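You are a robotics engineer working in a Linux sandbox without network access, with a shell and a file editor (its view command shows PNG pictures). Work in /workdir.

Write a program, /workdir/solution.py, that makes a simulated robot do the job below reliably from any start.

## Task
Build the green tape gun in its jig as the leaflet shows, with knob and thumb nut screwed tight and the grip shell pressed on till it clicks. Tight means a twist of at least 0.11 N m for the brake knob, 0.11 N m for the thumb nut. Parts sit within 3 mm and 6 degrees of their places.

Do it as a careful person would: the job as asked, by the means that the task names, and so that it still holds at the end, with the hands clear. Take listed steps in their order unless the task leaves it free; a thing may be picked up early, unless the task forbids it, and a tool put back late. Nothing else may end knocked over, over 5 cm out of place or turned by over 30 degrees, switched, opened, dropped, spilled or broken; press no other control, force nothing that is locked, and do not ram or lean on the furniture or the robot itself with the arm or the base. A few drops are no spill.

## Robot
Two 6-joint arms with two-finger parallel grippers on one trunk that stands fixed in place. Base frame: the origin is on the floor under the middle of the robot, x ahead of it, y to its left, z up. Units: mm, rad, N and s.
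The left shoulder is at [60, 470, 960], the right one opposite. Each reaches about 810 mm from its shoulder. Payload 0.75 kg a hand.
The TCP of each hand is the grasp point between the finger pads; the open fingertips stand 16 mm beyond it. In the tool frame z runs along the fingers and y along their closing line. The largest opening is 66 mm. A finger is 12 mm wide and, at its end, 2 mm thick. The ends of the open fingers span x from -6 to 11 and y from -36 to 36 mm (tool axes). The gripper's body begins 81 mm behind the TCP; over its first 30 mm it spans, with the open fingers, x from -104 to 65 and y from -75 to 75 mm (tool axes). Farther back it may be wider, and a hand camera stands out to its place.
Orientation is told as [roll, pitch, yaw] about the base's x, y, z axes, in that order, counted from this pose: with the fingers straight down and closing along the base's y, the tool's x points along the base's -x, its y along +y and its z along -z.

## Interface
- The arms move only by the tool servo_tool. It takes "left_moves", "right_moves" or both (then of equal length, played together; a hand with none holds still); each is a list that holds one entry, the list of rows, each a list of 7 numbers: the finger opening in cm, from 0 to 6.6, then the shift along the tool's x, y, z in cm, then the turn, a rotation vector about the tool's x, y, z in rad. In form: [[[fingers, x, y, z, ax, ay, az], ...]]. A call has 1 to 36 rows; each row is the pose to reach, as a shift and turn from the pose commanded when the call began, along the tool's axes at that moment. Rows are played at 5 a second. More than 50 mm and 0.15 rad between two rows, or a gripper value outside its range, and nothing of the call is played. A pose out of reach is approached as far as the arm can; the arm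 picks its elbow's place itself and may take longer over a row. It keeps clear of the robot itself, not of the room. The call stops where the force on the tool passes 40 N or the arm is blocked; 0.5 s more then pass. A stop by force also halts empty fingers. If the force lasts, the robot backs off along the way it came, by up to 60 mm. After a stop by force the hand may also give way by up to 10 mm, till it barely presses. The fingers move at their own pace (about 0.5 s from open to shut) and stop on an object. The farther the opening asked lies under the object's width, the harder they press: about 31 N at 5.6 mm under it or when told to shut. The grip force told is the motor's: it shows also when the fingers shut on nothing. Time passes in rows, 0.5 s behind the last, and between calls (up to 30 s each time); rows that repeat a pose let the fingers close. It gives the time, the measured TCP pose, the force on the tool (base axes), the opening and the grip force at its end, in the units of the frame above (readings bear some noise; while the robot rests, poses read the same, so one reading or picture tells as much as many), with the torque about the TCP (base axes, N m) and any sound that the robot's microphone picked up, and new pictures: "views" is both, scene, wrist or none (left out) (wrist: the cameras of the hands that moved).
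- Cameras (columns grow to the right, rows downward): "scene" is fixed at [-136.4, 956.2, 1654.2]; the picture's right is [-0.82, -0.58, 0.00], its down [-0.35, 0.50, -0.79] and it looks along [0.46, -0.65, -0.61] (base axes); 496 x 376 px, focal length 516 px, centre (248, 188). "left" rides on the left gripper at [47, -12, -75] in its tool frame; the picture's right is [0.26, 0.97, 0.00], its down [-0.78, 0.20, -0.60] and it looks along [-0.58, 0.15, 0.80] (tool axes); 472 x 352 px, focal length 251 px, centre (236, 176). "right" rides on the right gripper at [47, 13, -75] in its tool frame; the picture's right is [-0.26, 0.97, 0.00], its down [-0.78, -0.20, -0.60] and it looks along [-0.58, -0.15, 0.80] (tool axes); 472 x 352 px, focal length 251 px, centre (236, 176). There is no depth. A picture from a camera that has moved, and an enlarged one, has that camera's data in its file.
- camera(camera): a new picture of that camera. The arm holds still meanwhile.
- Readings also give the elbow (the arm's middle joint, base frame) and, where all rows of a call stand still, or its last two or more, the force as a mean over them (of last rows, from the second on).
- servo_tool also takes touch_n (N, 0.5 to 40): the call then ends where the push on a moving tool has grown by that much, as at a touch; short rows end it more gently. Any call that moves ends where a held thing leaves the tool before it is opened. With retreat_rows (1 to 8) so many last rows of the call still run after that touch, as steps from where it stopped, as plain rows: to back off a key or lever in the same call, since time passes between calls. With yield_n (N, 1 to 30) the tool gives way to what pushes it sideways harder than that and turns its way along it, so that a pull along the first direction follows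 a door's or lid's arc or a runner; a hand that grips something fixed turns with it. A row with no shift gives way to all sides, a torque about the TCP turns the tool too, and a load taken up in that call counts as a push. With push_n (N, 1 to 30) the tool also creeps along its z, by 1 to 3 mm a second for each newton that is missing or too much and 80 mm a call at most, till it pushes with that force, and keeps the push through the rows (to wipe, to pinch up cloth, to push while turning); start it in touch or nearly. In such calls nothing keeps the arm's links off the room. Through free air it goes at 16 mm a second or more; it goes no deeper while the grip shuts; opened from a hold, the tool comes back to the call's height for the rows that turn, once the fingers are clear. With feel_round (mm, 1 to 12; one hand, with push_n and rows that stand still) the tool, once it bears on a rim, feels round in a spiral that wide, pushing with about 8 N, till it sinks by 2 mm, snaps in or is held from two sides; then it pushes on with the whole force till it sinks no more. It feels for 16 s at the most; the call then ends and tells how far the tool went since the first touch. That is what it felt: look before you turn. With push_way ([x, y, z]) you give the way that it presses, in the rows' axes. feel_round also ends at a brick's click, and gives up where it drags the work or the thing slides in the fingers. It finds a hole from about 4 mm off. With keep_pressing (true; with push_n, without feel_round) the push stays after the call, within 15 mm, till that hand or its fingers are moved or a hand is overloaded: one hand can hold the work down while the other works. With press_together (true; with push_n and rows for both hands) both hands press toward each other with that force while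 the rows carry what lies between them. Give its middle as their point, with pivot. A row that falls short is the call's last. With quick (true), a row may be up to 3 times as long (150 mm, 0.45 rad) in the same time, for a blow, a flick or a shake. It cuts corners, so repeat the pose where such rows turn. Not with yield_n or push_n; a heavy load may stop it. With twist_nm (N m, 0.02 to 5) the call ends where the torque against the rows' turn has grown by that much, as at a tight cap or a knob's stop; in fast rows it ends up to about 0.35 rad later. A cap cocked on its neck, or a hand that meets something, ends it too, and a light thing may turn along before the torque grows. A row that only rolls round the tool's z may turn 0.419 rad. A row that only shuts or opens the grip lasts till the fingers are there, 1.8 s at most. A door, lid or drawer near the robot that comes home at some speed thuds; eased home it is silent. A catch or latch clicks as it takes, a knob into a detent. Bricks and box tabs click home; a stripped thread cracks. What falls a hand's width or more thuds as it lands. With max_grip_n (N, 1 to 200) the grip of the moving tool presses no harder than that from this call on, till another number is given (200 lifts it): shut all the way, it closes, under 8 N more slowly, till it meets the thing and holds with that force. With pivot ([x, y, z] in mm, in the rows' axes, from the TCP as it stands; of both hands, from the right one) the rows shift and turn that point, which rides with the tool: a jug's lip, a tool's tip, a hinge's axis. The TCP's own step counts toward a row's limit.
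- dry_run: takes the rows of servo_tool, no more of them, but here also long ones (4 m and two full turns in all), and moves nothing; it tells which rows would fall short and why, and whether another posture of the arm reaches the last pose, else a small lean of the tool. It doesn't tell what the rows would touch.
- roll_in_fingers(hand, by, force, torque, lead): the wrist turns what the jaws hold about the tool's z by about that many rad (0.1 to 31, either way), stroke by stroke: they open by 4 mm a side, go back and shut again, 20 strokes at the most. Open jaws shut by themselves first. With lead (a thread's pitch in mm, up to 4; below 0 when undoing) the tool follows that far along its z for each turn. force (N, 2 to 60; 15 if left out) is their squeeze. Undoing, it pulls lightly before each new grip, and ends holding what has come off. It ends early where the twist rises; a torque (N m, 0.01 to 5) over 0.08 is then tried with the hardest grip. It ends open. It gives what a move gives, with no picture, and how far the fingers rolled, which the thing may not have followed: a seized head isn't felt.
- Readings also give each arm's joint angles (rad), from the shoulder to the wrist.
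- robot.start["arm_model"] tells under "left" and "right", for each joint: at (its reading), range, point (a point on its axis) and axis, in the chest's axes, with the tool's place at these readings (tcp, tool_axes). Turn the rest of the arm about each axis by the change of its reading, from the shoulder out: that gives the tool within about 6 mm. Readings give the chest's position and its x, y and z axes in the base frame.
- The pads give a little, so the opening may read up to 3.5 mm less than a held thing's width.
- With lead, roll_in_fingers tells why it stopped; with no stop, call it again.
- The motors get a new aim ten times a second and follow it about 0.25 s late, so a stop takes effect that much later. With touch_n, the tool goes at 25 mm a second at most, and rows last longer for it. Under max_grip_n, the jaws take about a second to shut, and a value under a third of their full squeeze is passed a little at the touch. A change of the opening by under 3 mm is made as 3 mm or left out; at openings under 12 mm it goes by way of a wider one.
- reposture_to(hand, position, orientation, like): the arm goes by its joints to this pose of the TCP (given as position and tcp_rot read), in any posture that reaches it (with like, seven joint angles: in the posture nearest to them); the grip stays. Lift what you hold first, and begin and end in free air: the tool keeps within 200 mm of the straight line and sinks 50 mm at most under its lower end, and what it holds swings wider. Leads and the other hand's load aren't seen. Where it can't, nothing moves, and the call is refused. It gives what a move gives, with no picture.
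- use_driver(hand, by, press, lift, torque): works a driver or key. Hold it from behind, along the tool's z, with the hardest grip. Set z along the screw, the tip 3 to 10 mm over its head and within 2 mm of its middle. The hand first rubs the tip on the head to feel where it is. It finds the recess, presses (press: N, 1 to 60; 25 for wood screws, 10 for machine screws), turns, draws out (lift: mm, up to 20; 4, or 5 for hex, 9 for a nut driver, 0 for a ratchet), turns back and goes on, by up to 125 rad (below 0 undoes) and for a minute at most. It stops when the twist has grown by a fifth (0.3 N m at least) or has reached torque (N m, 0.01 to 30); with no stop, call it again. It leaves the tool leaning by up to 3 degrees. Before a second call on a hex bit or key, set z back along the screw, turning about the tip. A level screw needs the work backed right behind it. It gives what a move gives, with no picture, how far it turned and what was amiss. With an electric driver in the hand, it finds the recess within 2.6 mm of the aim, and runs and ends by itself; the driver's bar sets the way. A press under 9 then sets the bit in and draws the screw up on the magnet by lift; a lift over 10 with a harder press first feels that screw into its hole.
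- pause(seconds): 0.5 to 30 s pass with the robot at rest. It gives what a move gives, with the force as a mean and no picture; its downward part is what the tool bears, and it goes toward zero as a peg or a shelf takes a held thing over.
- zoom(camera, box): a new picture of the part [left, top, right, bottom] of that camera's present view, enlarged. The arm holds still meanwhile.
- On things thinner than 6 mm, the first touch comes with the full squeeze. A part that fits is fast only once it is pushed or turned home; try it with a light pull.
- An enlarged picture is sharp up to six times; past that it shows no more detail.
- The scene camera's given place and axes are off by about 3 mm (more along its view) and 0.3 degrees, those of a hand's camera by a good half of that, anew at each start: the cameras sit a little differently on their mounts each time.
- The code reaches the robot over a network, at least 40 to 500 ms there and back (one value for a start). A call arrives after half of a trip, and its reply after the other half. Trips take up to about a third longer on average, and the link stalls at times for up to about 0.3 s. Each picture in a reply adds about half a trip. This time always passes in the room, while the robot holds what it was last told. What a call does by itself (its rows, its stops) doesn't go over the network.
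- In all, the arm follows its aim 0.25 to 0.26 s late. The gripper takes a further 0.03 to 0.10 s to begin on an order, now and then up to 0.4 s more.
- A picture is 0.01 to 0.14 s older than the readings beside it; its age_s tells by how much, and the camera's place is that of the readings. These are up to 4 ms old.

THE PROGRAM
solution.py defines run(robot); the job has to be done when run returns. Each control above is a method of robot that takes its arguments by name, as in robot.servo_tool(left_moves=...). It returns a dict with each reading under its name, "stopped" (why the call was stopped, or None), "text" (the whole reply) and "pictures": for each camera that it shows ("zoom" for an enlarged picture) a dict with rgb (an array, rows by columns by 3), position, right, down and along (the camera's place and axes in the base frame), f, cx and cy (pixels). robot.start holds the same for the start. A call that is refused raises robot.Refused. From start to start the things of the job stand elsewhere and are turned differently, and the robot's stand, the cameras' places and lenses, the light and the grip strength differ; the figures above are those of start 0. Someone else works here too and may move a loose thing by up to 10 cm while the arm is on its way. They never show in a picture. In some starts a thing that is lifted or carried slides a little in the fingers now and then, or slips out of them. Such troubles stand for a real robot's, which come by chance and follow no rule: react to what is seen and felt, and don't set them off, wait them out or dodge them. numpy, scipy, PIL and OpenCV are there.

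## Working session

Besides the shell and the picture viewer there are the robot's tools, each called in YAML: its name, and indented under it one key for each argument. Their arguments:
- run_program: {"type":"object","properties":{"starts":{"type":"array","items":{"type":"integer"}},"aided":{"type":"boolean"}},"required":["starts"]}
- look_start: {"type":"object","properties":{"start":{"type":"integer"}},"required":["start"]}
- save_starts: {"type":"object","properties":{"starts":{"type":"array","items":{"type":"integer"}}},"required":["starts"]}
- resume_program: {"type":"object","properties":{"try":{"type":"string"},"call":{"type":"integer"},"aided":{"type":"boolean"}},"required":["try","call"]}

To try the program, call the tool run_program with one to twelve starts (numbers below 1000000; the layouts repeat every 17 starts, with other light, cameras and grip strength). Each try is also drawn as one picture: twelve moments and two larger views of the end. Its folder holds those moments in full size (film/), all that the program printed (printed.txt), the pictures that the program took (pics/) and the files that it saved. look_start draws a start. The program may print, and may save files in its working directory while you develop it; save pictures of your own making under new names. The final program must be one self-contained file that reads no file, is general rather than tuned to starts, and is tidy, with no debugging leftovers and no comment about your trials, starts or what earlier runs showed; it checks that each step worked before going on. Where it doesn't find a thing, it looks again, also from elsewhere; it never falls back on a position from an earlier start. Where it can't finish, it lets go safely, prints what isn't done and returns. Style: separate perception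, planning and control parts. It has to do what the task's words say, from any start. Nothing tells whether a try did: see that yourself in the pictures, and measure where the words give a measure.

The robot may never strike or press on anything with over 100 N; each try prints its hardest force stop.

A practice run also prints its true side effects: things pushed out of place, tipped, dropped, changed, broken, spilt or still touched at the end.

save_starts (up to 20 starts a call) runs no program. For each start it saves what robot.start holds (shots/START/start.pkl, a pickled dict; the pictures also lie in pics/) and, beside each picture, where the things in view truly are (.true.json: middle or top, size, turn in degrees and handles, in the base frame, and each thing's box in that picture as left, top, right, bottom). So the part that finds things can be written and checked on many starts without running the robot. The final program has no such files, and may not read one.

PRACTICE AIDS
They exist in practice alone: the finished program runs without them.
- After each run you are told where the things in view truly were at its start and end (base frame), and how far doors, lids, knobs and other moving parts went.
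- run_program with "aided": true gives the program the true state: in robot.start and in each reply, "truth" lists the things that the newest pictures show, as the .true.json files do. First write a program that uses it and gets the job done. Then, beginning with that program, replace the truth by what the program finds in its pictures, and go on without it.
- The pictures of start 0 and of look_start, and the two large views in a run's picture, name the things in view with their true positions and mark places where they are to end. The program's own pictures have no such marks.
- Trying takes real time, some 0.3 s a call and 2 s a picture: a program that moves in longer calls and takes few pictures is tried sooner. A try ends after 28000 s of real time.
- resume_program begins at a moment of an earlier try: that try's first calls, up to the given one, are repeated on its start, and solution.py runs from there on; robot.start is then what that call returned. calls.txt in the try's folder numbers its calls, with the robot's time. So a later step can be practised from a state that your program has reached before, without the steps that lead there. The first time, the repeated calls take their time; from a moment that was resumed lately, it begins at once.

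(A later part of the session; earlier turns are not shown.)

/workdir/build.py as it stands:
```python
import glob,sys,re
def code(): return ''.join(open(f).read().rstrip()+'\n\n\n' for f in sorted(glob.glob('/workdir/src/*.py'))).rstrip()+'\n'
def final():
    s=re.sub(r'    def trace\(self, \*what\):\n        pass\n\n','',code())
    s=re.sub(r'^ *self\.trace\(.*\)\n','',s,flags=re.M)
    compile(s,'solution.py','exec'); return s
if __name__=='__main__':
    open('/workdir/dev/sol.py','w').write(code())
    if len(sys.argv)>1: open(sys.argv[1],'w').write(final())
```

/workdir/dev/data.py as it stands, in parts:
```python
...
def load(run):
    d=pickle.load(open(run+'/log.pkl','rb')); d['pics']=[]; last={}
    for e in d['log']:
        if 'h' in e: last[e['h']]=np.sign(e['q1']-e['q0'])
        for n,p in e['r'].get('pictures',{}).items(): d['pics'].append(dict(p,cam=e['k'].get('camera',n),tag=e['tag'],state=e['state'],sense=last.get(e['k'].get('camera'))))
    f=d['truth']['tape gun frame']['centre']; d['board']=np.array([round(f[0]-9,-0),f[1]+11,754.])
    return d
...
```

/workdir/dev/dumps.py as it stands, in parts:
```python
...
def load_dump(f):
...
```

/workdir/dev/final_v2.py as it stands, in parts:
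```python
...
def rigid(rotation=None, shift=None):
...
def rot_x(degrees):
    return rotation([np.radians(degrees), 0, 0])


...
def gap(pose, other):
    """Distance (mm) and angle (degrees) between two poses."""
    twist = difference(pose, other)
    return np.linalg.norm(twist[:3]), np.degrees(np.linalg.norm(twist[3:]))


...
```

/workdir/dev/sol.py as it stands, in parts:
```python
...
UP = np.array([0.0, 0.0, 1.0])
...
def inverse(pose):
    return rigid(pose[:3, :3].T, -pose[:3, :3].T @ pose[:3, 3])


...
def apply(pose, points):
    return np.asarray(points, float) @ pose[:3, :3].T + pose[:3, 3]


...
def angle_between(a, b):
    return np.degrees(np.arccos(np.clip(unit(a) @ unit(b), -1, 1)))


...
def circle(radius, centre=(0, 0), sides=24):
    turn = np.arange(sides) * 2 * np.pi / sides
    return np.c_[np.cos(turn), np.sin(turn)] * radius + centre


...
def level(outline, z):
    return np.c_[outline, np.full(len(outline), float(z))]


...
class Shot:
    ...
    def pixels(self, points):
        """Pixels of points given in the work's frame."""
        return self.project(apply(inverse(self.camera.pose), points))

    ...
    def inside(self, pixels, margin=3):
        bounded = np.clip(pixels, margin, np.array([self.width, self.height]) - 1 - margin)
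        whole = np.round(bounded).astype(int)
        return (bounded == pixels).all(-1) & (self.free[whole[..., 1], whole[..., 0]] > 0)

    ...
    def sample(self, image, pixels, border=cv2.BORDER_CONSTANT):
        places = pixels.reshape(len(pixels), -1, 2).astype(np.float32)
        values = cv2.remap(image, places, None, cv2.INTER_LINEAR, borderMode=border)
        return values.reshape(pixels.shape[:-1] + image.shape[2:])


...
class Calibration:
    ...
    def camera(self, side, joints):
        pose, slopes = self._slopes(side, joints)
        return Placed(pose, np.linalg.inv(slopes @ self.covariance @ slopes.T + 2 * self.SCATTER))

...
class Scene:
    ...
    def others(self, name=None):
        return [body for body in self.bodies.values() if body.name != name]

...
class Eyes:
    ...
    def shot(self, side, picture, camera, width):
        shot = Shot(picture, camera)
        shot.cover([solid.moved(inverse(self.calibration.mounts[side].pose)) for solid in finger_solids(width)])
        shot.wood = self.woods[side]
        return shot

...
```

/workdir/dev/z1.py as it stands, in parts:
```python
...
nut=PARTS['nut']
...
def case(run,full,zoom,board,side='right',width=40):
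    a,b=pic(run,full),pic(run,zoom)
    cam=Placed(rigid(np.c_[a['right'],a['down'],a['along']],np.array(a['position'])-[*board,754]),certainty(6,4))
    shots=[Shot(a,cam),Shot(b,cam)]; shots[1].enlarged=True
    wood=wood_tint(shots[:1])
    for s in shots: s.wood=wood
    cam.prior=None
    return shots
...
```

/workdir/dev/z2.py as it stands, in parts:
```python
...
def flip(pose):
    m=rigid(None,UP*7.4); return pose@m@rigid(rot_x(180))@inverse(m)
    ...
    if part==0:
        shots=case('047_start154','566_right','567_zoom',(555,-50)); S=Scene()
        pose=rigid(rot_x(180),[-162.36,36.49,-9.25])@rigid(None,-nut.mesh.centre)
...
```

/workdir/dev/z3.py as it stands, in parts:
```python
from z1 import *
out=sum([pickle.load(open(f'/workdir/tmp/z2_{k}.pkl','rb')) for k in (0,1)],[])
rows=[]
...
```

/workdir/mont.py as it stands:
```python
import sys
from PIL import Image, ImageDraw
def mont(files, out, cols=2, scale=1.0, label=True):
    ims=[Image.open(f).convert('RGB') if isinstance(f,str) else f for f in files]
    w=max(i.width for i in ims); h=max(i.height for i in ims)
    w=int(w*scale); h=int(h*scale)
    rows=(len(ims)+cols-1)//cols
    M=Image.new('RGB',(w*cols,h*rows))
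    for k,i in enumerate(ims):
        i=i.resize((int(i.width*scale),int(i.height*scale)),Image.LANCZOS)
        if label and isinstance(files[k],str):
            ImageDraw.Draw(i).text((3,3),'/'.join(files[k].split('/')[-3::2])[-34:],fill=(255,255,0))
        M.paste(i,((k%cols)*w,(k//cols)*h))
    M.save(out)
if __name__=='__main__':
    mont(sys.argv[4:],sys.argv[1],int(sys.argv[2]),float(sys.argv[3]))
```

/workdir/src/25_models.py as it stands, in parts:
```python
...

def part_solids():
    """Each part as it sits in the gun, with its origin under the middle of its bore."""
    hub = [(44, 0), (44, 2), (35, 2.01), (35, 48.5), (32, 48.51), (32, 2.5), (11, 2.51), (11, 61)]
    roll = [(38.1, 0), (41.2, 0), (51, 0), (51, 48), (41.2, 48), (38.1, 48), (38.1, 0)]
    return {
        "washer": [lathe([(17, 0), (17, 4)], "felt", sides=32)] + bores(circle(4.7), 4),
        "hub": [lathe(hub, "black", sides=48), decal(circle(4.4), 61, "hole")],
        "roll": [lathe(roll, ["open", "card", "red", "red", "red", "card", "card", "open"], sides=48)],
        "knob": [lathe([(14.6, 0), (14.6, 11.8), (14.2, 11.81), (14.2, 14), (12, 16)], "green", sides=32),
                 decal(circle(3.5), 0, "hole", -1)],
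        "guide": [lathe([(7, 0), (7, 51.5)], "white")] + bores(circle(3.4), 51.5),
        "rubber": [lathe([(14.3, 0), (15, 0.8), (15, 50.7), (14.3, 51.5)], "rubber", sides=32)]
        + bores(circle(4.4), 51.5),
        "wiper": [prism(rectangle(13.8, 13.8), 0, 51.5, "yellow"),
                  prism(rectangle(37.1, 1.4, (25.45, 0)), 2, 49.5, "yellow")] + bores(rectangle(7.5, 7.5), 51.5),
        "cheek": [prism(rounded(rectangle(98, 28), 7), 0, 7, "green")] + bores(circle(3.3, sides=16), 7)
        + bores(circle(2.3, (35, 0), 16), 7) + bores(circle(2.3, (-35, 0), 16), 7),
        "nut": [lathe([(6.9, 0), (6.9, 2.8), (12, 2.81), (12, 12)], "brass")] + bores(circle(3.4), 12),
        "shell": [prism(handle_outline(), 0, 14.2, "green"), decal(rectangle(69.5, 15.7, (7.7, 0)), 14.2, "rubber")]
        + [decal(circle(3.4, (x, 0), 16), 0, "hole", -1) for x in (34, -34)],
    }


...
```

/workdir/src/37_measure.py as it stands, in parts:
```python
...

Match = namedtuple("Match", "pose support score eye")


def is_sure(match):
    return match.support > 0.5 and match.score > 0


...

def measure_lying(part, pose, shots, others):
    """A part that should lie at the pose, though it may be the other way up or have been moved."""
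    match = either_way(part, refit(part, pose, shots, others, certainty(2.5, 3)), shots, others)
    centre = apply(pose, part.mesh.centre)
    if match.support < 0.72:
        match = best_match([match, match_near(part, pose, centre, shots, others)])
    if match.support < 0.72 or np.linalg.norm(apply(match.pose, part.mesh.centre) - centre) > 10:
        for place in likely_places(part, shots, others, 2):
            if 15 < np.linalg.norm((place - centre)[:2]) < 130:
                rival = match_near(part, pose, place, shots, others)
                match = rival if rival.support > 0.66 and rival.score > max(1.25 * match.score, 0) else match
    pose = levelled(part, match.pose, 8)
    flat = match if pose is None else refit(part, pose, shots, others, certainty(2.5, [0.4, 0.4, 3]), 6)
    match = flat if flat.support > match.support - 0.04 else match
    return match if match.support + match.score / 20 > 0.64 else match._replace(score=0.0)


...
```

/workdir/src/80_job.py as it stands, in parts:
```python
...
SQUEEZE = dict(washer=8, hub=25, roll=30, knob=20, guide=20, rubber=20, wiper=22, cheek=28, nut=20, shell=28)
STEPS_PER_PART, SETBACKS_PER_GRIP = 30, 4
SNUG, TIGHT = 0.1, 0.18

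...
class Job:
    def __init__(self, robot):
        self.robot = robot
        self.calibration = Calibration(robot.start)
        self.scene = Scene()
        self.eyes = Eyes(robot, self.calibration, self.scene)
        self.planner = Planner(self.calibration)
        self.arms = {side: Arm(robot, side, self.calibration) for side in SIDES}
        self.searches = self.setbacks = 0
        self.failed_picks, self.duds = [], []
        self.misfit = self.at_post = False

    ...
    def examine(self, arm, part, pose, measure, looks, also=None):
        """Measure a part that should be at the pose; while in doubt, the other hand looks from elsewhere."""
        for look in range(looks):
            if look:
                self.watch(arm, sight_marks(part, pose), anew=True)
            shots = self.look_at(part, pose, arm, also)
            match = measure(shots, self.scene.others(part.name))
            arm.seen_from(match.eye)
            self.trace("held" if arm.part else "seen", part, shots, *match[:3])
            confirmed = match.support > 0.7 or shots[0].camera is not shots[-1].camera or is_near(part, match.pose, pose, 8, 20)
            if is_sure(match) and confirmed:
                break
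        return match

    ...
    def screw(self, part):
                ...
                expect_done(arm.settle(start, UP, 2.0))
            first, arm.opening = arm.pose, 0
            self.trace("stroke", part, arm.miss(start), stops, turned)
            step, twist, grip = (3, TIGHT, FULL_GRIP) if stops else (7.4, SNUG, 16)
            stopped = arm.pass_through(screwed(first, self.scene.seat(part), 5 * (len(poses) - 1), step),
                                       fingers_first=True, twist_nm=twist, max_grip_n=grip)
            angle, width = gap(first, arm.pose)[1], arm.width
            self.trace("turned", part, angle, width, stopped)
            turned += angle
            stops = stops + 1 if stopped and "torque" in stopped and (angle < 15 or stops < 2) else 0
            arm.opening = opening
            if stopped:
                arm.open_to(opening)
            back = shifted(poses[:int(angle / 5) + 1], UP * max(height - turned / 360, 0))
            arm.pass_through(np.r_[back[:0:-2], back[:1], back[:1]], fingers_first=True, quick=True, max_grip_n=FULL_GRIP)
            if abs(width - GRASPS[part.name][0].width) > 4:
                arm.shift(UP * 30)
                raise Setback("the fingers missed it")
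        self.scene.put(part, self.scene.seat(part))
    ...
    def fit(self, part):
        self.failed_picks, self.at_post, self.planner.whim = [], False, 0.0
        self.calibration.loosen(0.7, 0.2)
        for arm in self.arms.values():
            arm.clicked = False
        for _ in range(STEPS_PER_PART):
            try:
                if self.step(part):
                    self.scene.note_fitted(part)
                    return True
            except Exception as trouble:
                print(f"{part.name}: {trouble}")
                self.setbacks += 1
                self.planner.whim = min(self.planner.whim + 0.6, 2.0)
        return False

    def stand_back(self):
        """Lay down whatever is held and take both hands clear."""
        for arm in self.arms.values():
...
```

View /workdir/tmp/z4.png

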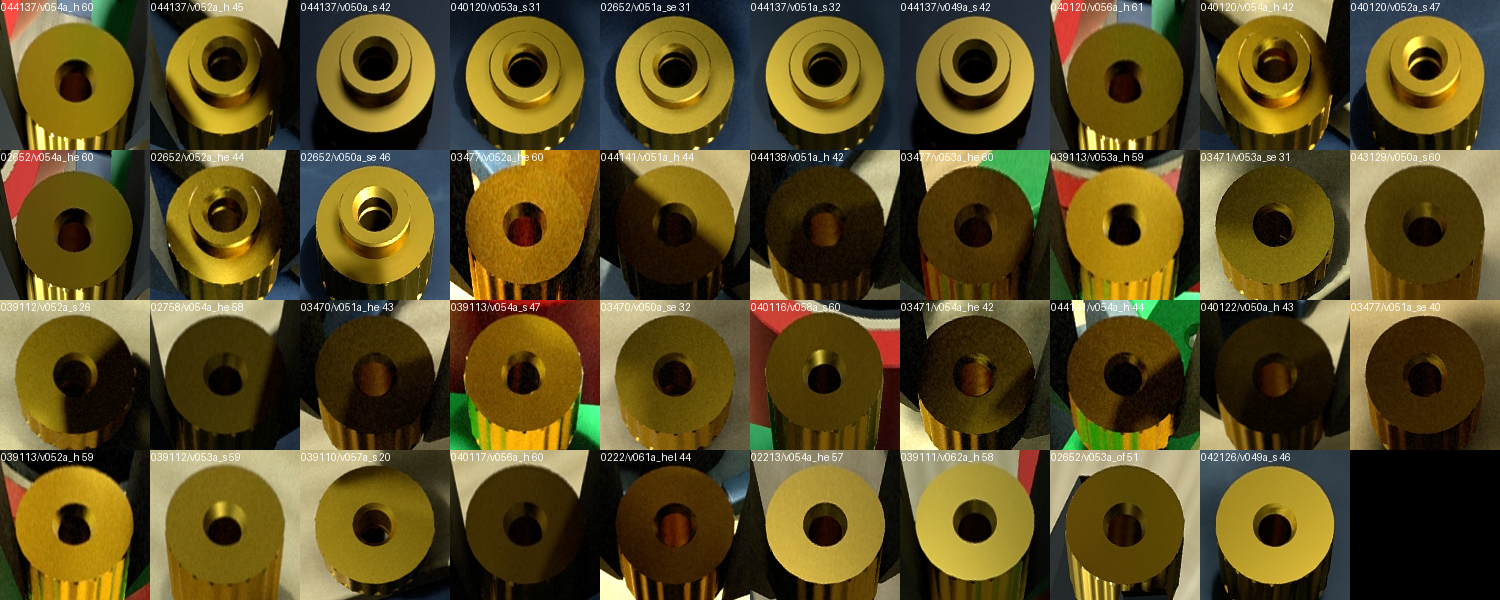

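```bash
cd /workdir/dev && cat > z5.py <<'EOF'
from z2 import *
import cv2
def step(pose,shot,others):
    eye=apply(inverse(pose),shot.camera.pose[:3,3]); z=12 if eye[2]>7.4 else 2.8
    slant=angle_between(np.abs(eye-UP*z),UP)
    radii=np.arange(5.4,10.3,0.3)
    pts=np.array([level(circle(r,sides=72),z) for r in radii])
    px=shot.pixels(apply(pose,pts))
    g=shot.sample(cv2.GaussianBlur(shot.log.mean(2),(0,0),1.0),px)
    g=g.reshape(len(radii),24,3).mean(2)
    ok=shot.inside(px).all(0).reshape(24,3).all(1)
    fitd=np.polynomial.polynomial.polyfit(radii,g,2)
    res=g-np.polynomial.polynomial.polyval(radii,fitd).T
    v=np.ptp(res,axis=0)[ok]
    scale=shot.f/np.linalg.norm(eye)
    return slant,scale,ok.sum(),(np.percentile(v,[35,50,65]) if len(v) else np.zeros(3)),z<5
out=sum([pickle.load(open(f'/workdir/tmp/z2_{k}.pkl','rb')) for k in (0,1)],[])
R=[]
for f,what,pose,truth,res in out:
    if f=='154': shots=case('047_start154','566_right','567_zoom',(555,-50)); others=[]
    else:
        d,p,S,shots=load_dump(f[:f.rindex('/')+5]+'.pkl'); others=S.others('nut')
    for i,s in enumerate(shots):
        if s.enlarged: R.append((f[14:],i,res[0][1],*step(pose,s,others)))
pickle.dump(R,open('/workdir/tmp/z5.pkl','wb'))
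ok=[r for r in R if r[3]<65 and r[5]>=16]
print('collar')
for r in ok:
    if r[7]: print(r[0],r[1],'sup %.2f slant %.0f scale %.1f n %d'%r[2:6],r[6])
P=sorted([r for r in ok if not r[7]],key=lambda r:-r[6][1]); print('plain',len(P),np.percentile([r[6][1] for r in P],[0,50,75,90,95]))
for r in P[:28]: print(r[0],r[1],'sup %.2f slant %.0f scale %.1f n %d'%r[2:6],r[6])
EOF
python3 z5.py
```

```text
collar
044_start137/v054a_held_nut.jpg 3 sup 0.55 slant 34 scale 6.5 n 24 [0.27 0.39 0.5 ]
044_start137/v052a_held_nut.jpg 1 sup 0.72 slant 45 scale 6.4 n 21 [0.26 0.33 0.38]
044_start137/v050a_seen_nut.jpg 1 sup 0.65 slant 42 scale 6.5 n 24 [0.68 0.73 0.77]
040_start120/v053a_seen_nut.jpg 1 sup 0.75 slant 31 scale 6.4 n 24 [0.29 0.43 0.54]
026_start52/v051a_seen_nut.jpg 1 sup 0.77 slant 31 scale 6.4 n 24 [0.34 0.48 0.58]
 1 sup 0.72 slant 45 scale 6.5 n 24 [0.24 0.27 0.39]
044_start137/v051a_seen_nut.jpg 1 sup 0.77 slant 32 scale 6.4 n 24 [0.45 0.5  0.68]
044_start137/v049a_seen_nut.jpg 1 sup 0.70 slant 42 scale 6.5 n 24 [0.69 0.79 0.9 ]
040_start120/v056a_held_nut.jpg 3 sup 0.59 slant 32 scale 6.5 n 24 [0.31 0.37 0.5 ]
040_start120/v054a_held_nut.jpg 1 sup 0.74 slant 42 scale 6.4 n 21 [0.22 0.26 0.27]
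040_start120/v052a_seen_nut.jpg 1 sup 0.72 slant 47 scale 6.5 n 24 [0.28 0.33 0.38]
026_start52/v054a_held_nut.jpg 3 sup 0.59 slant 33 scale 6.4 n 24 [0.38 0.43 0.5 ]
026_start52/v052a_held_nut.jpg 1 sup 0.75 slant 44 scale 6.4 n 21 [0.24 0.28 0.37]
026_start52/v050a_seen_nut.jpg 1 sup 0.74 slant 46 scale 6.3 n 24 [0.26 0.32 0.38]
plain 430 [0.   0.02 0.04 0.05 0.06]
039_start111/v057a_held_nut.jpg 3 sup 0.28 slant 44 scale 5.8 n 24 [0.18 0.33 0.63]
040_start118/v054a_held_nut.jpg 3 sup 0.49 slant 46 scale 5.3 n 24 [0.12 0.29 0.35]
034_start77/v054a_held_nut.jpg 3 sup 0.42 slant 61 scale 5.4 n 24 [0.14 0.17 0.27]
040_start120/v056a_held_nut.jpg 1 sup 0.59 slant 61 scale 6.1 n 19 [0.04 0.11 0.14]
039_start115/v051a_held_nut.jpg 3 sup 0.43 slant 46 scale 5.2 n 24 [0.06 0.09 0.14]
043_start134/v060a_held_nut.jpg 3 sup 0.62 slant 45 scale 5.5 n 24 [0.07 0.09 0.1 ]
039_start115/v053a_held_nut.jpg 3 sup 0.50 slant 46 scale 5.3 n 24 [0.06 0.09 0.12]
026_start61/v057a_held_nut.jpg 3 sup 0.32 slant 28 scale 5.5 n 18 [0.04 0.08 0.12]
043_start134/v061a_seen_nut.jpg 3 sup 0.59 slant 47 scale 5.5 n 24 [0.07 0.08 0.1 ]
044_start138/v052a_held_nut.jpg 3 sup 0.61 slant 62 scale 5.0 n 24 [0.05 0.08 0.12]
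026_start61/v068a_seen_nut.jpg 3 sup 0.48 slant 51 scale 5.5 n 24 [0.05 0.08 0.09]
040_start116/v057a_held_nut.jpg 3 sup 0.64 slant 59 scale 5.6 n 24 [0.05 0.07 0.08]
038_start108/v053a_held_nut.jpg 3 sup 0.66 slant 59 scale 5.7 n 24 [0.05 0.07 0.1 ]
043_start134/v059a_held_nut.jpg 3 sup 0.65 slant 48 scale 5.2 n 24 [0.06 0.07 0.09]
044_start141/v053a_held_nut.jpg 3 sup 0.54 slant 62 scale 5.2 n 24 [0.06 0.07 0.09]
044_start137/v055a_held_nut.jpg 3 sup 0.62 slant 61 scale 5.1 n 24 [0.03 0.07 0.11]
043_start129/v053a_held_nut.jpg 3 sup 0.67 slant 49 scale 5.3 n 24 [0.05 0.07 0.08]
039_start110/v058a_held_nut.jpg 1 sup 0.77 slant 30 scale 5.9 n 20 [0.06 0.07 0.08]
042_start126/v054a_seen_nut.jpg 3 sup 0.72 slant 47 scale 4.6 n 24 [0.06 0.07 0.08]
038_start108/v051a_held_nut.jpg 3 sup 0.64 slant 61 scale 5.1 n 24 [0.04 0.07 0.08]
042_start126/v052a_held_nut.jpg 3 sup 0.66 slant 49 scale 4.6 n 24 [0.05 0.07 0.07]
039_start113/v053a_held_nut.jpg 3 sup 0.66 slant 59 scale 5.6 n 24 [0.06 0.06 0.07]
042_start126/v053a_held_nut.jpg 3 sup 0.63 slant 47 scale 4.6 n 24 [0.06 0.06 0.07]
039_start113/v051a_held_nut.jpg 3 sup 0.64 slant 62 scale 5.1 n 24 [0.05 0.06 0.07]
034_start71/v054a_held_nut.jpg 1 sup 0.77 slant 42 scale 6.0 n 20 [0.05 0.06 0.07]
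034_start71/v057a_held_nut.jpg 1 sup 0.66 slant 43 scale 5.9 n 19 [0.06 0.06 0.07]
044_start141/v054a_held_nut.jpg 3 sup 0.60 slant 59 scale 5.5 n 24 [0.05 0.06 0.09]
044_start141/v052a_held_nut.jpg 3 sup 0.57 slant 61 scale 5.0 n 24 [0.05 0.06 0.08]
```

```bash
cd /workdir && cp -r src dev/src_bak10 && python3 - <<'EOF'
def sub(f,a,b):
    s=open(f).read(); assert s.count(a)==1,(f,a,s.count(a)); open(f,'w').write(s.replace(a,b))
sub('src/25_models.py','''def part_solids():
''','''NUT_FACES = (2.8, 12.0)


def part_solids():
''')
sub('src/37_measure.py','''def measure_lying(''','''def face_relief(shot, pose, height):
    """How much of a step shows between the bore and the rim of the nut's face at the height; NaN if it is not seen well."""
    radii = np.arange(5.4, 10.3, 0.3)
    pixels = shot.pixels(apply(pose, np.array([level(circle(radius, sides=72), height) for radius in radii])))
    seen = shot.inside(pixels).all(0).reshape(-1, 3).all(1)
    sight = apply(inverse(pose), shot.camera.pose[:3, 3]) - UP * height
    if seen.mean() < 0.65 or angle_between(np.abs(sight), UP) > 62:
        return np.nan
    spokes = shot.sample(cv2.GaussianBlur(shot.log.mean(2), (0, 0), 1.0), pixels).reshape(len(radii), -1, 3).mean(2)
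    shading = np.vander(radii, 3) @ np.polyfit(radii, spokes, 2)
    return np.median(np.ptp(spokes - shading, axis=0)[seen])


def by_collar(match, shots):
    """The nut's outline is alike either way up: turn the match over if the collar shows otherwise than it says."""
    if len(shots) < 2 or not shots[1].enlarged or not is_sure(match) or match.support < 0.55:
        return match
    middle = rigid(None, UP * np.mean(NUT_FACES))
    plain = apply(inverse(match.pose @ middle), shots[1].camera.pose[:3, 3])[2] > 0
    relief = face_relief(shots[1], match.pose, NUT_FACES[int(plain)])
    wrong = relief > 0.18 if plain else relief < 0.1
    return match._replace(pose=match.pose @ middle @ rigid(rot_x(180)) @ inverse(middle)) if wrong else match


def measure_lying(''')
sub('src/80_job.py','''            match = measure(shots, self.scene.others(part.name))
''','''            match = measure(shots, self.scene.others(part.name))
            if part.name == "nut":
                match = by_collar(match, shots)
''')
sub('src/80_job.py','''STEPS_PER_PART, SETBACKS_PER_GRIP = 30, 4
''','''STEPS_PER_PART, SETBACKS_PER_GRIP, TURNS_PER_PART = 30, 4, 25
''')
sub('src/80_job.py','''        self.searches = self.setbacks = 0
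''','''        self.searches = self.setbacks = self.turns = 0
''')
sub('src/80_job.py','''            turned += angle
''','''            turned += angle
            self.turns += angle / 360
''')
sub('src/80_job.py','''        self.failed_picks, self.at_post, self.planner.whim = [], False, 0.0
''','''        self.failed_picks, self.at_post, self.turns, self.planner.whim = [], False, 0, 0.0
''')
sub('src/80_job.py','''                self.planner.whim = min(self.planner.whim + 0.6, 2.0)
        return False
''','''                self.planner.whim = min(self.planner.whim + 0.6, 2.0)
            if self.turns > TURNS_PER_PART:
                break
        return False
''')
EOF
python3 build.py dev/final_v3.py && diff dev/final_v2.py dev/final_v3.py
cd dev && cat > z6.py <<'EOF'
from z2 import *
from collections import Counter
out=sum([pickle.load(open(f'/workdir/tmp/z2_{k}.pkl','rb')) for k in (0,1)],[])
C=Counter()
for f,what,pose,truth,res in out:
    if what=='offered': continue
    if f=='154': shots=case('047_start154','566_right','567_zoom',(555,-50))
    else: d,p,S,shots=load_dump(f[:f.rindex('/')+5]+'.pkl')
    m=Match(pose,res[0][1],res[0][0],None)
    kept=gap(by_collar(m,shots).pose,pose)[1]<1
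    fixed=gap(by_collar(m._replace(pose=flip(pose)),shots).pose,pose)[1]<1
    C[what,'right one kept' if kept else 'RIGHT ONE SPOILT','wrong one mended' if fixed else 'wrong one left']+=1
    if not kept or f=='154' or (what=='seen' and not fixed): print(f,kept,fixed,round(res[0][1],2),round(angle_between(pose[:3,2],UP)),apply(pose,nut.mesh.centre))
for k in sorted(C): print(k,C[k])
EOF
python3 z6.py
cd .. && python3 - <<'EOF'
import glob,os,re
from mont import mont
ims=[]
for d in sorted(glob.glob('runs/047_start15[5-8]')):
    fs=sorted(glob.glob(d+'/pics/*.png'),key=lambda f:int(os.path.basename(f).split('_')[0]))
    ims+=[f for f in fs if 'zoom' not in f][-2:]
P='runs/047_start158/pics/'; ims+=[P+n for n in ('646_left.png','647_zoom.png','648_right.png','649_zoom.png')]
P='runs/047_start155/pics/'; ims+=[P+n for n in ('664_left.png','665_zoom.png','666_right.png','667_zoom.png')]
mont(ims,'tmp/ends.png',4,0.8)
EOF
```

```text
412a413,415
> NUT_FACES = (2.8, 12.0)
> 
> 
1211a1215,1238
> def face_relief(shot, pose, height):
>     """How much of a step shows between the bore and the rim of the nut's face at the height; NaN if it is not seen well."""
>     radii = np.arange(5.4, 10.3, 0.3)
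>     pixels = shot.pixels(apply(pose, np.array([level(circle(radius, sides=72), height) for radius in radii])))
>     seen = shot.inside(pixels).all(0).reshape(-1, 3).all(1)
>     sight = apply(inverse(pose), shot.camera.pose[:3, 3]) - UP * height
>     if seen.mean() < 0.65 or angle_between(np.abs(sight), UP) > 62:
>         return np.nan
>     spokes = shot.sample(cv2.GaussianBlur(shot.log.mean(2), (0, 0), 1.0), pixels).reshape(len(radii), -1, 3).mean(2)
>     shading = np.vander(radii, 3) @ np.polyfit(radii, spokes, 2)
>     return np.median(np.ptp(spokes - shading, axis=0)[seen])
> 
> 
> def by_collar(match, shots):
>     """The nut's outline is alike either way up: turn the match over if the collar shows otherwise than it says."""
>     if len(shots) < 2 or not shots[1].enlarged or not is_sure(match) or match.support < 0.55:
>         return match
>     middle = rigid(None, UP * np.mean(NUT_FACES))
>     plain = apply(inverse(match.pose @ middle), shots[1].camera.pose[:3, 3])[2] > 0
>     relief = face_relief(shots[1], match.pose, NUT_FACES[int(plain)])
>     wrong = relief > 0.18 if plain else relief < 0.1
>     return match._replace(pose=match.pose @ middle @ rigid(rot_x(180)) @ inverse(middle)) if wrong else match
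> 
> 
2395c2422
< STEPS_PER_PART, SETBACKS_PER_GRIP = 30, 4
---
> STEPS_PER_PART, SETBACKS_PER_GRIP, TURNS_PER_PART = 30, 4, 25
2420c2447
<         self.searches = self.setbacks = 0
---
>         self.searches = self.setbacks = self.turns = 0
2553a2581,2582
>             if part.name == "nut":
>                 match = by_collar(match, shots)
2846a2876
>             self.turns += angle / 360
2916c2946
<         self.failed_picks, self.at_post, self.planner.whim = [], False, 0.0
---
>         self.failed_picks, self.at_post, self.turns, self.planner.whim = [], False, 0, 0.0
2928a2959,2960
>             if self.turns > TURNS_PER_PART:
>                 break
/workdir/runs/043_start134/v056a_seen_nut.jpg True False 0.78 0 [-180.52  -37.32   -6.5 ]
/workdir/runs/043_start132/v056a_seen_nut.jpg True False 0.45 0 [-32.18  25.12  68.48]
/workdir/runs/043_start131/v059a_seen_nut.jpg True False 0.61 1 [-32.9   25.51  73.96]
/workdir/runs/043_start131/v055a_seen_nut.jpg True False 0.68 90 [-144.96  204.25   -5.83]
/workdir/runs/043_start130/v060a_seen_nut.jpg True False 0.54 1 [-31.7   25.94  73.93]
/workdir/runs/028_start63/v050a_seen_nut.jpg True False 0.76 89 [-146.11  203.82   -0.3 ]
/workdir/runs/026_start61/v068a_seen_nut.jpg True False 0.48 93 [-48.16  65.25  10.56]
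/workdir/runs/026_start61/v066a_seen_nut.jpg True False 0.49 90 [-53.36  55.67  16.12]
/workdir/runs/026_start61/v064a_seen_nut.jpg True False 0.63 90 [-63.69  75.55  29.5 ]
/workdir/runs/026_start61/v062a_seen_nut.jpg True False 0.52 91 [-61.05  72.02  29.42]
/workdir/runs/026_start61/v060a_seen_nut.jpg True False 0.0 86 [-122.65  335.13    3.26]
/workdir/runs/026_start61/v058a_seen_nut.jpg True False 0.85 90 [-38.15  59.27   9.3 ]
154 True True 0.72 180 [-162.36   36.49   -9.25]
/workdir/runs/044_start136/v057a_seen_nut.jpg True False 0.68 1 [-32.5   25.22  74.37]
/workdir/runs/040_start116/v058a_seen_nut.jpg True False 0.44 1 [-32.54  25.99  74.52]
/workdir/runs/039_start115/v048a_seen_nut.jpg True False 0.86 0 [-103.72   62.13    3.2 ]
/workdir/runs/034_start82/v051a_seen_nut.jpg True False 0.84 0 [ -73.59 -265.84    2.68]
/workdir/runs/026_start61/v067a_seen_nut.jpg True False 0.55 88 [-55.01  57.84  14.67]
/workdir/runs/026_start61/v065a_seen_nut.jpg True False 0.0 90 [-62.92  53.52   6.  ]
/workdir/runs/026_start61/v063a_seen_nut.jpg True False 0.6 90 [-62.41  74.09  29.83]
/workdir/runs/026_start61/v061a_seen_nut.jpg True False 0.57 90 [-57.81  73.14  27.01]
/workdir/runs/026_start61/v059a_seen_nut.jpg True False 0.42 90 [-122.16  333.44    6.2 ]
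('held', 'right one kept', 'wrong one left') 68
('held', 'right one kept', 'wrong one mended') 153
('lying', 'right one kept', 'wrong one mended') 3
('seated', 'right one kept', 'wrong one left') 2
('seated', 'right one kept', 'wrong one mended') 4
('seen', 'right one kept', 'wrong one left') 21
('seen', 'right one kept', 'wrong one mended') 157
```

View /workdir/tmp/ends.png

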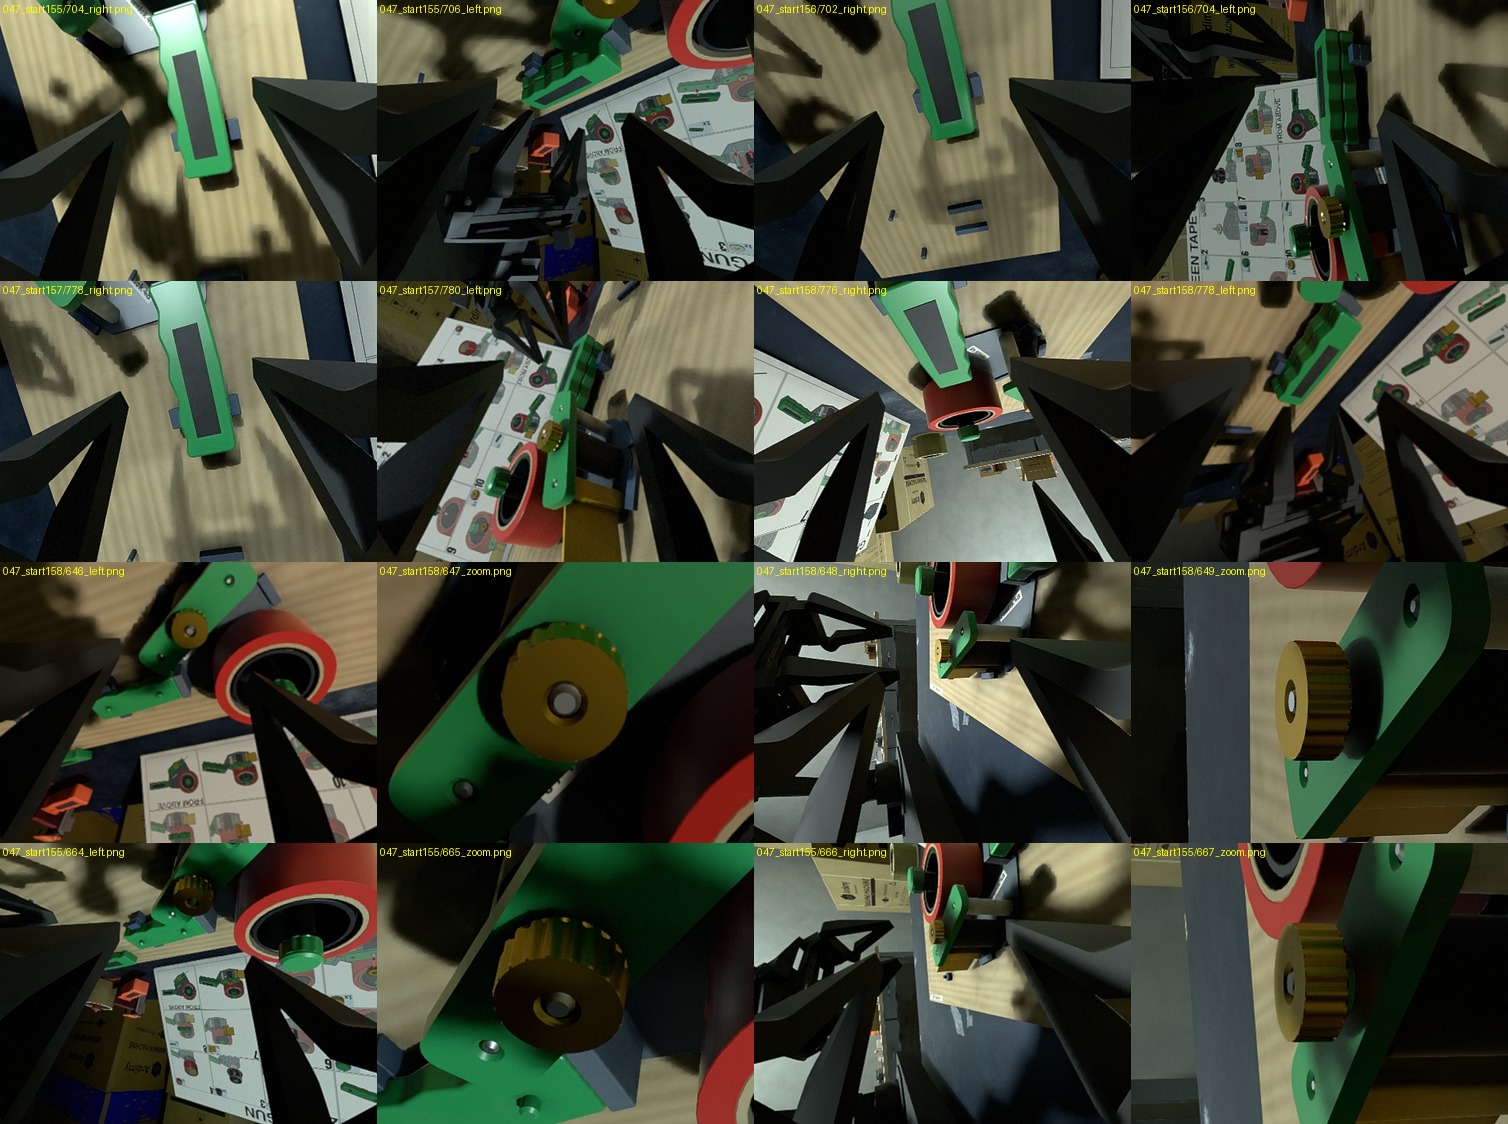

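```bash
cd /workdir && python3 - <<'EOF'
def sub(f,a,b):
    s=open(f).read(); assert s.count(a)==1,(f,a,s.count(a)); open(f,'w').write(s.replace(a,b))
sub('src/25_models.py','''NUT_FACES = (2.8, 12.0)


''','')
sub('src/37_measure.py','''Match = namedtuple("Match", "pose support score eye")
''','''Match = namedtuple("Match", "pose support score eye")
# Heights of the two faces of the nut's knurled body: the one with the collar and the plain one.
NUT_FACES = (2.8, 12.0)
''')
EOF
python3 build.py solution.py && cp solution.py dev/final_v3.py && md5sum solution.py && diff dev/final_v2.py solution.py | grep -c '^[<>]' && cd dev && python3 z6.py | tail -7 && cd .. && python3 -c "import solution; print('imports ok')"
```

```text
8770ba51e0e53ceccd59d4895e24c9ec  solution.py
37
('held', 'right one kept', 'wrong one left') 68
('held', 'right one kept', 'wrong one mended') 153
('lying', 'right one kept', 'wrong one mended') 3
('seated', 'right one kept', 'wrong one left') 2
('seated', 'right one kept', 'wrong one mended') 4
('seen', 'right one kept', 'wrong one left') 21
('seen', 'right one kept', 'wrong one mended') 157
imports ok
```

run_program:
  starts: [154,171,159,160,161,162]

```text
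start 154: the program ran to its end; ended at 2146 s after 836 calls; force stops 0; side effects: none; picture: runs/048_start154/film.png
truly, at the start (base frame, mm): felt washer middle [480.0, 125.0, 765.0], turned -90.0 degrees; tape hub middle [379.0, 100.0, 770.0], turned -76.0 degrees; red tape roll middle [692.0, 273.0, 774.0], turned -171.0 degrees; rubber roller middle [492.0, -235.0, 780.0], turned -96.0 degrees; guide roller middle [557.0, -212.0, 780.0], turned -115.0 degrees; tape wiper middle [528.0, -381.0, 759.0], turned -111.0 degrees; cheek plate middle [580.0, -305.0, 765.0], turned -90.0 degrees; brake knob middle [575.0, 109.0, 762.0], turned -15.0 degrees; thumb nut middle [393.0, -13.0, 746.0], turned -29.0 degrees; grip shell middle [692.0, -360.0, 759.0], turned 102.0 degrees; tape gun frame middle [564.0, -61.0, 793.0], turned -90.0 degrees; tape gun board middle [555.0, -50.0, 757.0], turned -90.0 degrees
truly, at the end (base frame, mm): tape hub middle [602.0, 23.0, 791.0], turned -148.0 degrees; red tape roll middle [602.0, 23.0, 788.0], turned 156.0 degrees; rubber roller middle [523.0, -26.0, 783.0], turned 29.0 degrees; cheek plate middle [523.0, -26.0, 812.0], turned -62.0 degrees; brake knob middle [601.0, 23.0, 830.0], turned 34.0 degrees; thumb nut middle [523.0, -26.0, 822.0], turned -70.0 degrees; grip shell middle [596.0, -125.0, 790.0], turned -90.0 degrees
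truly, parts that move: orange gun brake knob turns from 0 (shut) to 180 (open) degrees: 0 at the start, 0 to 0 on the way, 0 at the end; orange gun hub turns from 0 (shut) to 360 (open) degrees: -0 at the start, -0 to -0 on the way, -0 at the end; orange gun tape guide turns from 0 (shut) to 38 (open) degrees: -0.2 at the start, -0.2 to -0.2 on the way, -0.2 at the end; first clear tape length turns from 0 (shut) to 140 (open) degrees: -0 at the start, -0 to -0 on the way, -0 at the end; second clear tape length turns from 0 (shut) to 140 (open) degrees: 0 at the start, 0 to 0 on the way, 0 at the end; orange gun roller turns from 0 (shut) to 360 (open) degrees: -0 at the start, -0 to -0 on the way, -0 at the end
The tape gun is built.

start 171: the program ran to its end; ended at 2419 s after 923 calls; force stops 0; side effects: none; picture: runs/048_start171/film.png
truly, at the start (base frame, mm): felt washer middle [480.0, 125.0, 765.0], turned -90.0 degrees; tape hub middle [379.0, 100.0, 770.0], turned -75.0 degrees; red tape roll middle [692.0, 273.0, 774.0], turned -171.0 degrees; rubber roller middle [492.0, -235.0, 780.0], turned -96.0 degrees; guide roller middle [557.0, -212.0, 780.0], turned -114.0 degrees; tape wiper middle [528.0, -381.0, 759.0], turned -111.0 degrees; cheek plate middle [580.0, -305.0, 765.0], turned -90.0 degrees; brake knob middle [575.0, 109.0, 762.0], turned -15.0 degrees; thumb nut middle [393.0, -13.0, 746.0], turned -29.0 degrees; grip shell middle [692.0, -360.0, 759.0], turned 102.0 degrees; tape gun frame middle [564.0, -61.0, 793.0], turned -90.0 degrees; tape gun board middle [555.0, -50.0, 757.0], turned -90.0 degrees
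truly, at the end (base frame, mm): tape hub middle [600.0, 24.0, 791.0], turned -126.0 degrees; red tape roll middle [601.0, 25.0, 788.0], turned 163.0 degrees; rubber roller middle [523.0, -27.0, 783.0], turned 25.0 degrees; guide roller middle [540.0, -57.0, 783.0], turned -65.0 degrees; tape wiper middle [497.0, 21.0, 783.0], turned -62.0 degrees; cheek plate middle [523.0, -26.0, 812.0], turned -61.0 degrees; brake knob middle [600.0, 24.0, 830.0], turned 37.0 degrees; thumb nut middle [523.0, -26.0, 822.0], turned -107.0 degrees; grip shell middle [597.0, -124.0, 790.0], turned -90.0 degrees
truly, parts that move: orange gun brake knob turns from 0 (shut) to 180 (open) degrees: 0 at the start, 0 to 0 on the way, 0 at the end; orange gun hub turns from 0 (shut) to 360 (open) degrees: -0 at the start, -0 to -0 on the way, -0 at the end; orange gun tape guide turns from 0 (shut) to 38 (open) degrees: -0.2 at the start, -0.2 to -0.2 on the way, -0.2 at the end; first clear tape length turns from 0 (shut) to 140 (open) degrees: -0 at the start, -0 to -0 on the way, -0 at the end; second clear tape length turns from 0 (shut) to 140 (open) degrees: 0 at the start, 0 to 0 on the way, 0 at the end; orange gun roller turns from 0 (shut) to 360 (open) degrees: -0 at the start, -0 to -0 on the way, -0 at the end
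The tape gun is built.

start 159: the program ran to its end; ended at 1745 s after 751 calls; force stops 0; side effects: none; picture: runs/048_start159/film.png
truly, at the start (base frame, mm): felt washer middle [480.0, 125.0, 765.0], turned -90.0 degrees; tape hub middle [426.0, -38.0, 784.0], turned -90.0 degrees; red tape roll middle [602.0, 311.0, 776.0], turned -77.0 degrees; rubber roller middle [600.0, -213.0, 780.0], turned 35.0 degrees; guide roller middle [516.0, -240.0, 780.0], turned 79.0 degrees; tape wiper middle [547.0, -387.0, 759.0], turned 180.0 degrees; cheek plate middle [580.0, -305.0, 765.0], turned -90.0 degrees; brake knob middle [638.0, 133.0, 762.0], turned 88.0 degrees; thumb nut middle [460.0, -336.0, 760.0], turned 136.0 degrees; grip shell middle [650.0, -305.0, 761.0], turned -90.0 degrees; tape gun frame middle [564.0, -61.0, 793.0], turned -90.0 degrees; tape gun board middle [555.0, -50.0, 757.0], turned -90.0 degrees
truly, at the end (base frame, mm): tape hub middle [601.0, 24.0, 791.0], turned -103.0 degrees; red tape roll middle [600.0, 24.0, 788.0], turned -154.0 degrees; rubber roller middle [523.0, -26.0, 783.0], turned 114.0 degrees; guide roller middle [539.0, -57.0, 783.0], turned 172.0 degrees; tape wiper middle [498.0, 22.0, 783.0], turned -63.0 degrees; cheek plate middle [523.0, -26.0, 812.0], turned -62.0 degrees; brake knob middle [601.0, 24.0, 830.0], turned -76.0 degrees; thumb nut middle [522.0, -26.0, 822.0], turned -114.0 degrees; grip shell middle [596.0, -124.0, 790.0], turned -90.0 degrees
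truly, parts that move: first clear tape length turns from 0 (shut) to 140 (open) degrees: -0 at the start, -0 to -0 on the way, -0 at the end; orange gun brake knob turns from 0 (shut) to 180 (open) degrees: 0 at the start, 0 to 0 on the way, 0 at the end; orange gun hub turns from 0 (shut) to 360 (open) degrees: -0 at the start, -0 to -0 on the way, -0 at the end; orange gun tape guide turns from 0 (shut) to 38 (open) degrees: -0.2 at the start, -0.2 to -0.2 on the way, -0.2 at the end; orange gun roller turns from 0 (shut) to 360 (open) degrees: -0 at the start, -0 to -0 on the way, -0 at the end; second clear tape length turns from 0 (shut) to 140 (open) degrees: 0 at the start, 0 to 0 on the way, 0 at the end; third clear tape length turns from 0 (shut) to 140 (open) degrees: 0 at the start, 0 to 0 on the way, 0 at the end
The tape gun is built.

start 160: the program ran to its end; ended at 1838 s after 804 calls; force stops 0; side effects: none; picture: runs/048_start160/film.png
truly, at the start (base frame, mm): felt washer middle [480.0, 125.0, 765.0], turned -90.0 degrees; tape hub middle [377.0, 90.0, 777.0], turned 84.0 degrees; red tape roll middle [608.0, 283.0, 778.0], turned -109.0 degrees; rubber roller middle [495.0, -210.0, 780.0], turned -90.0 degrees; guide roller middle [501.0, -260.0, 780.0], turned 93.0 degrees; tape wiper middle [533.0, -401.0, 757.0], turned 77.0 degrees; cheek plate middle [580.0, -305.0, 765.0], turned -90.0 degrees; brake knob middle [662.0, 102.0, 762.0], turned 157.0 degrees; thumb nut middle [380.0, -163.0, 746.0], turned -114.0 degrees; grip shell middle [635.0, -419.0, 757.0], turned -1.0 degrees; tape gun frame middle [564.0, -61.0, 793.0], turned -90.0 degrees; tape gun board middle [555.0, -50.0, 757.0], turned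 -90.0 degrees
truly, at the end (base frame, mm): tape hub middle [601.0, 24.0, 791.0], turned -175.0 degrees; red tape roll middle [602.0, 24.0, 788.0], turned -158.0 degrees; rubber roller middle [523.0, -25.0, 783.0], turned -27.0 degrees; guide roller middle [539.0, -56.0, 783.0], turned 60.0 degrees; tape wiper middle [498.0, 23.0, 783.0], turned -64.0 degrees; cheek plate middle [523.0, -25.0, 812.0], turned -62.0 degrees; brake knob middle [601.0, 24.0, 830.0], turned 164.0 degrees; thumb nut middle [523.0, -25.0, 822.0], turned 0.0 degrees; grip shell middle [595.0, -124.0, 790.0], turned -91.0 degrees
truly, parts that move: orange gun brake knob turns from 0 (shut) to 180 (open) degrees: 0 at the start, 0 to 0 on the way, 0 at the end; orange gun hub turns from 0 (shut) to 360 (open) degrees: -0 at the start, -0 to -0 on the way, -0 at the end; orange gun tape guide turns from 0 (shut) to 38 (open) degrees: -0.2 at the start, -0.2 to -0.2 on the way, -0.2 at the end; orange gun roller turns from 0 (shut) to 360 (open) degrees: -0 at the start, -0 to -0 on the way, -0 at the end
shell: the other hand could not take it over
The tape gun is built.

start 161: the program ran to its end; ended at 1412 s after 681 calls; force stops 0; side effects: none; picture: runs/048_start161/film.png
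truly, at the start (base frame, mm): felt washer middle [430.0, 275.0, 765.0], turned -90.0 degrees; tape hub middle [403.0, 435.0, 784.0], turned -72.0 degrees; red tape roll middle [548.0, 427.0, 778.0], turned -137.0 degrees; rubber roller middle [593.0, -64.0, 780.0], turned 73.0 degrees; guide roller middle [552.0, -80.0, 780.0], turned 14.0 degrees; tape wiper middle [454.0, -229.0, 761.0], turned -85.0 degrees; cheek plate middle [530.0, -155.0, 765.0], turned -90.0 degrees; brake knob middle [510.0, 278.0, 762.0], turned -90.0 degrees; thumb nut middle [384.0, 157.0, 760.0], turned -69.0 degrees; grip shell middle [632.0, -229.0, 761.0], turned 131.0 degrees; tape gun frame middle [514.0, 89.0, 793.0], turned -90.0 degrees; tape gun board middle [505.0, 100.0, 757.0], turned -90.0 degrees
truly, at the end (base frame, mm): tape hub middle [550.0, 175.0, 791.0], turned -71.0 degrees; red tape roll middle [550.0, 175.0, 788.0], turned 175.0 degrees; rubber roller middle [471.0, 127.0, 783.0], turned 88.0 degrees; guide roller middle [487.0, 96.0, 783.0], turned 57.0 degrees; tape wiper middle [447.0, 174.0, 783.0], turned -64.0 degrees; cheek plate middle [472.0, 126.0, 812.0], turned -63.0 degrees; brake knob middle [550.0, 175.0, 830.0], turned -94.0 degrees; thumb nut middle [471.0, 126.0, 822.0], turned -145.0 degrees; grip shell middle [544.0, 27.0, 790.0], turned -91.0 degrees
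truly, parts that move: first clear tape length turns from 0 (shut) to 140 (open) degrees: -0 at the start, -0 to -0 on the way, -0 at the end; orange gun brake knob turns from 0 (shut) to 180 (open) degrees: 0 at the start, 0 to 0 on the way, 0 at the end; orange gun hub turns from 0 (shut) to 360 (open) degrees: -0 at the start, -0 to -0 on the way, -0 at the end; orange gun tape guide turns from 0 (shut) to 38 (open) degrees: -0.2 at the start, -0.2 to -0.2 on the way, -0.2 at the end; orange gun roller turns from 0 (shut) to 360 (open) degrees: -0 at the start, -0 to -0 on the way, -0 at the end; second clear tape length turns from 0 (shut) to 140 (open) degrees: 0 at the start, 0 to 0 on the way, 0 at the end; third clear tape length turns from 0 (shut) to 140 (open) degrees: 0 at the start, 0 to 0 on the way, 0 at the end
hub: the fingers missed it
The tape gun is built.

start 162: the program ran to its end; ended at 1813 s after 777 calls; force stops 0; side effects: none; picture: runs/048_start162/film.png
truly, at the start (base frame, mm): felt washer middle [480.0, 125.0, 765.0], turned -90.0 degrees; tape hub middle [447.0, 217.0, 784.0], turned 151.0 degrees; red tape roll middle [624.0, 182.0, 778.0], turned 105.0 degrees; rubber roller middle [495.0, -210.0, 780.0], turned -90.0 degrees; guide roller middle [625.0, -232.0, 780.0], turned 52.0 degrees; tape wiper middle [571.0, -414.0, 753.0], turned -102.0 degrees; cheek plate middle [580.0, -305.0, 765.0], turned -90.0 degrees; brake knob middle [527.0, 113.0, 762.0], turned -90.0 degrees; thumb nut middle [440.0, 58.0, 760.0], turned 155.0 degrees; grip shell middle [654.0, -398.0, 761.0], turned 107.0 degrees; tape gun frame middle [564.0, -61.0, 793.0], turned -90.0 degrees; tape gun board middle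 [555.0, -50.0, 757.0], turned -90.0 degrees
truly, at the end (base frame, mm): tape hub middle [602.0, 24.0, 791.0], turned -131.0 degrees; red tape roll middle [602.0, 24.0, 788.0], turned 123.0 degrees; rubber roller middle [523.0, -25.0, 783.0], turned -81.0 degrees; guide roller middle [539.0, -57.0, 783.0], turned 63.0 degrees; tape wiper middle [499.0, 22.0, 783.0], turned -63.0 degrees; cheek plate middle [523.0, -26.0, 812.0], turned -63.0 degrees; brake knob middle [601.0, 23.0, 830.0], turned -63.0 degrees; thumb nut middle [523.0, -25.0, 822.0], turned 76.0 degrees; grip shell middle [595.0, -124.0, 790.0], turned -91.0 degrees
truly, parts that move: clear tape end turns from 0 (shut) to 140 (open) degrees: 0 at the start, 0 to 0 on the way, 0 at the end; eighth clear tape length turns from 0 (shut) to 140 (open) degrees: 0 at the start, 0 to 0 on the way, 0 at the end; orange gun brake knob turns from 0 (shut) to 180 (open) degrees: 0 at the start, 0 to 0 on the way, 0 at the end; orange gun hub turns from 0 (shut) to 360 (open) degrees: -0 at the start, -0 to -0 on the way, -0 at the end; orange gun tape guide turns from 0 (shut) to 38 (open) degrees: -0.2 at the start, -0.2 to -0.2 on the way, -0.2 at the end; first clear tape length turns from 0 (shut) to 140 (open) degrees: -0 at the start, -0 to -0 on the way, -0 at the end; second clear tape length turns from 0 (shut) to 140 (open) degrees: 0 at the start, 0 to 0 on the way, 0 at the end; orange gun roller turns from 0 (shut) to 360 (open) degrees: -0 at the start, -0 to -0 on the way, -0 at the end
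shell: it did not go onto its post
The tape gun is built.
```

```bash
cd /workdir && md5sum solution.py
```

```text
8770ba51e0e53ceccd59d4895e24c9ec  solution.py
```

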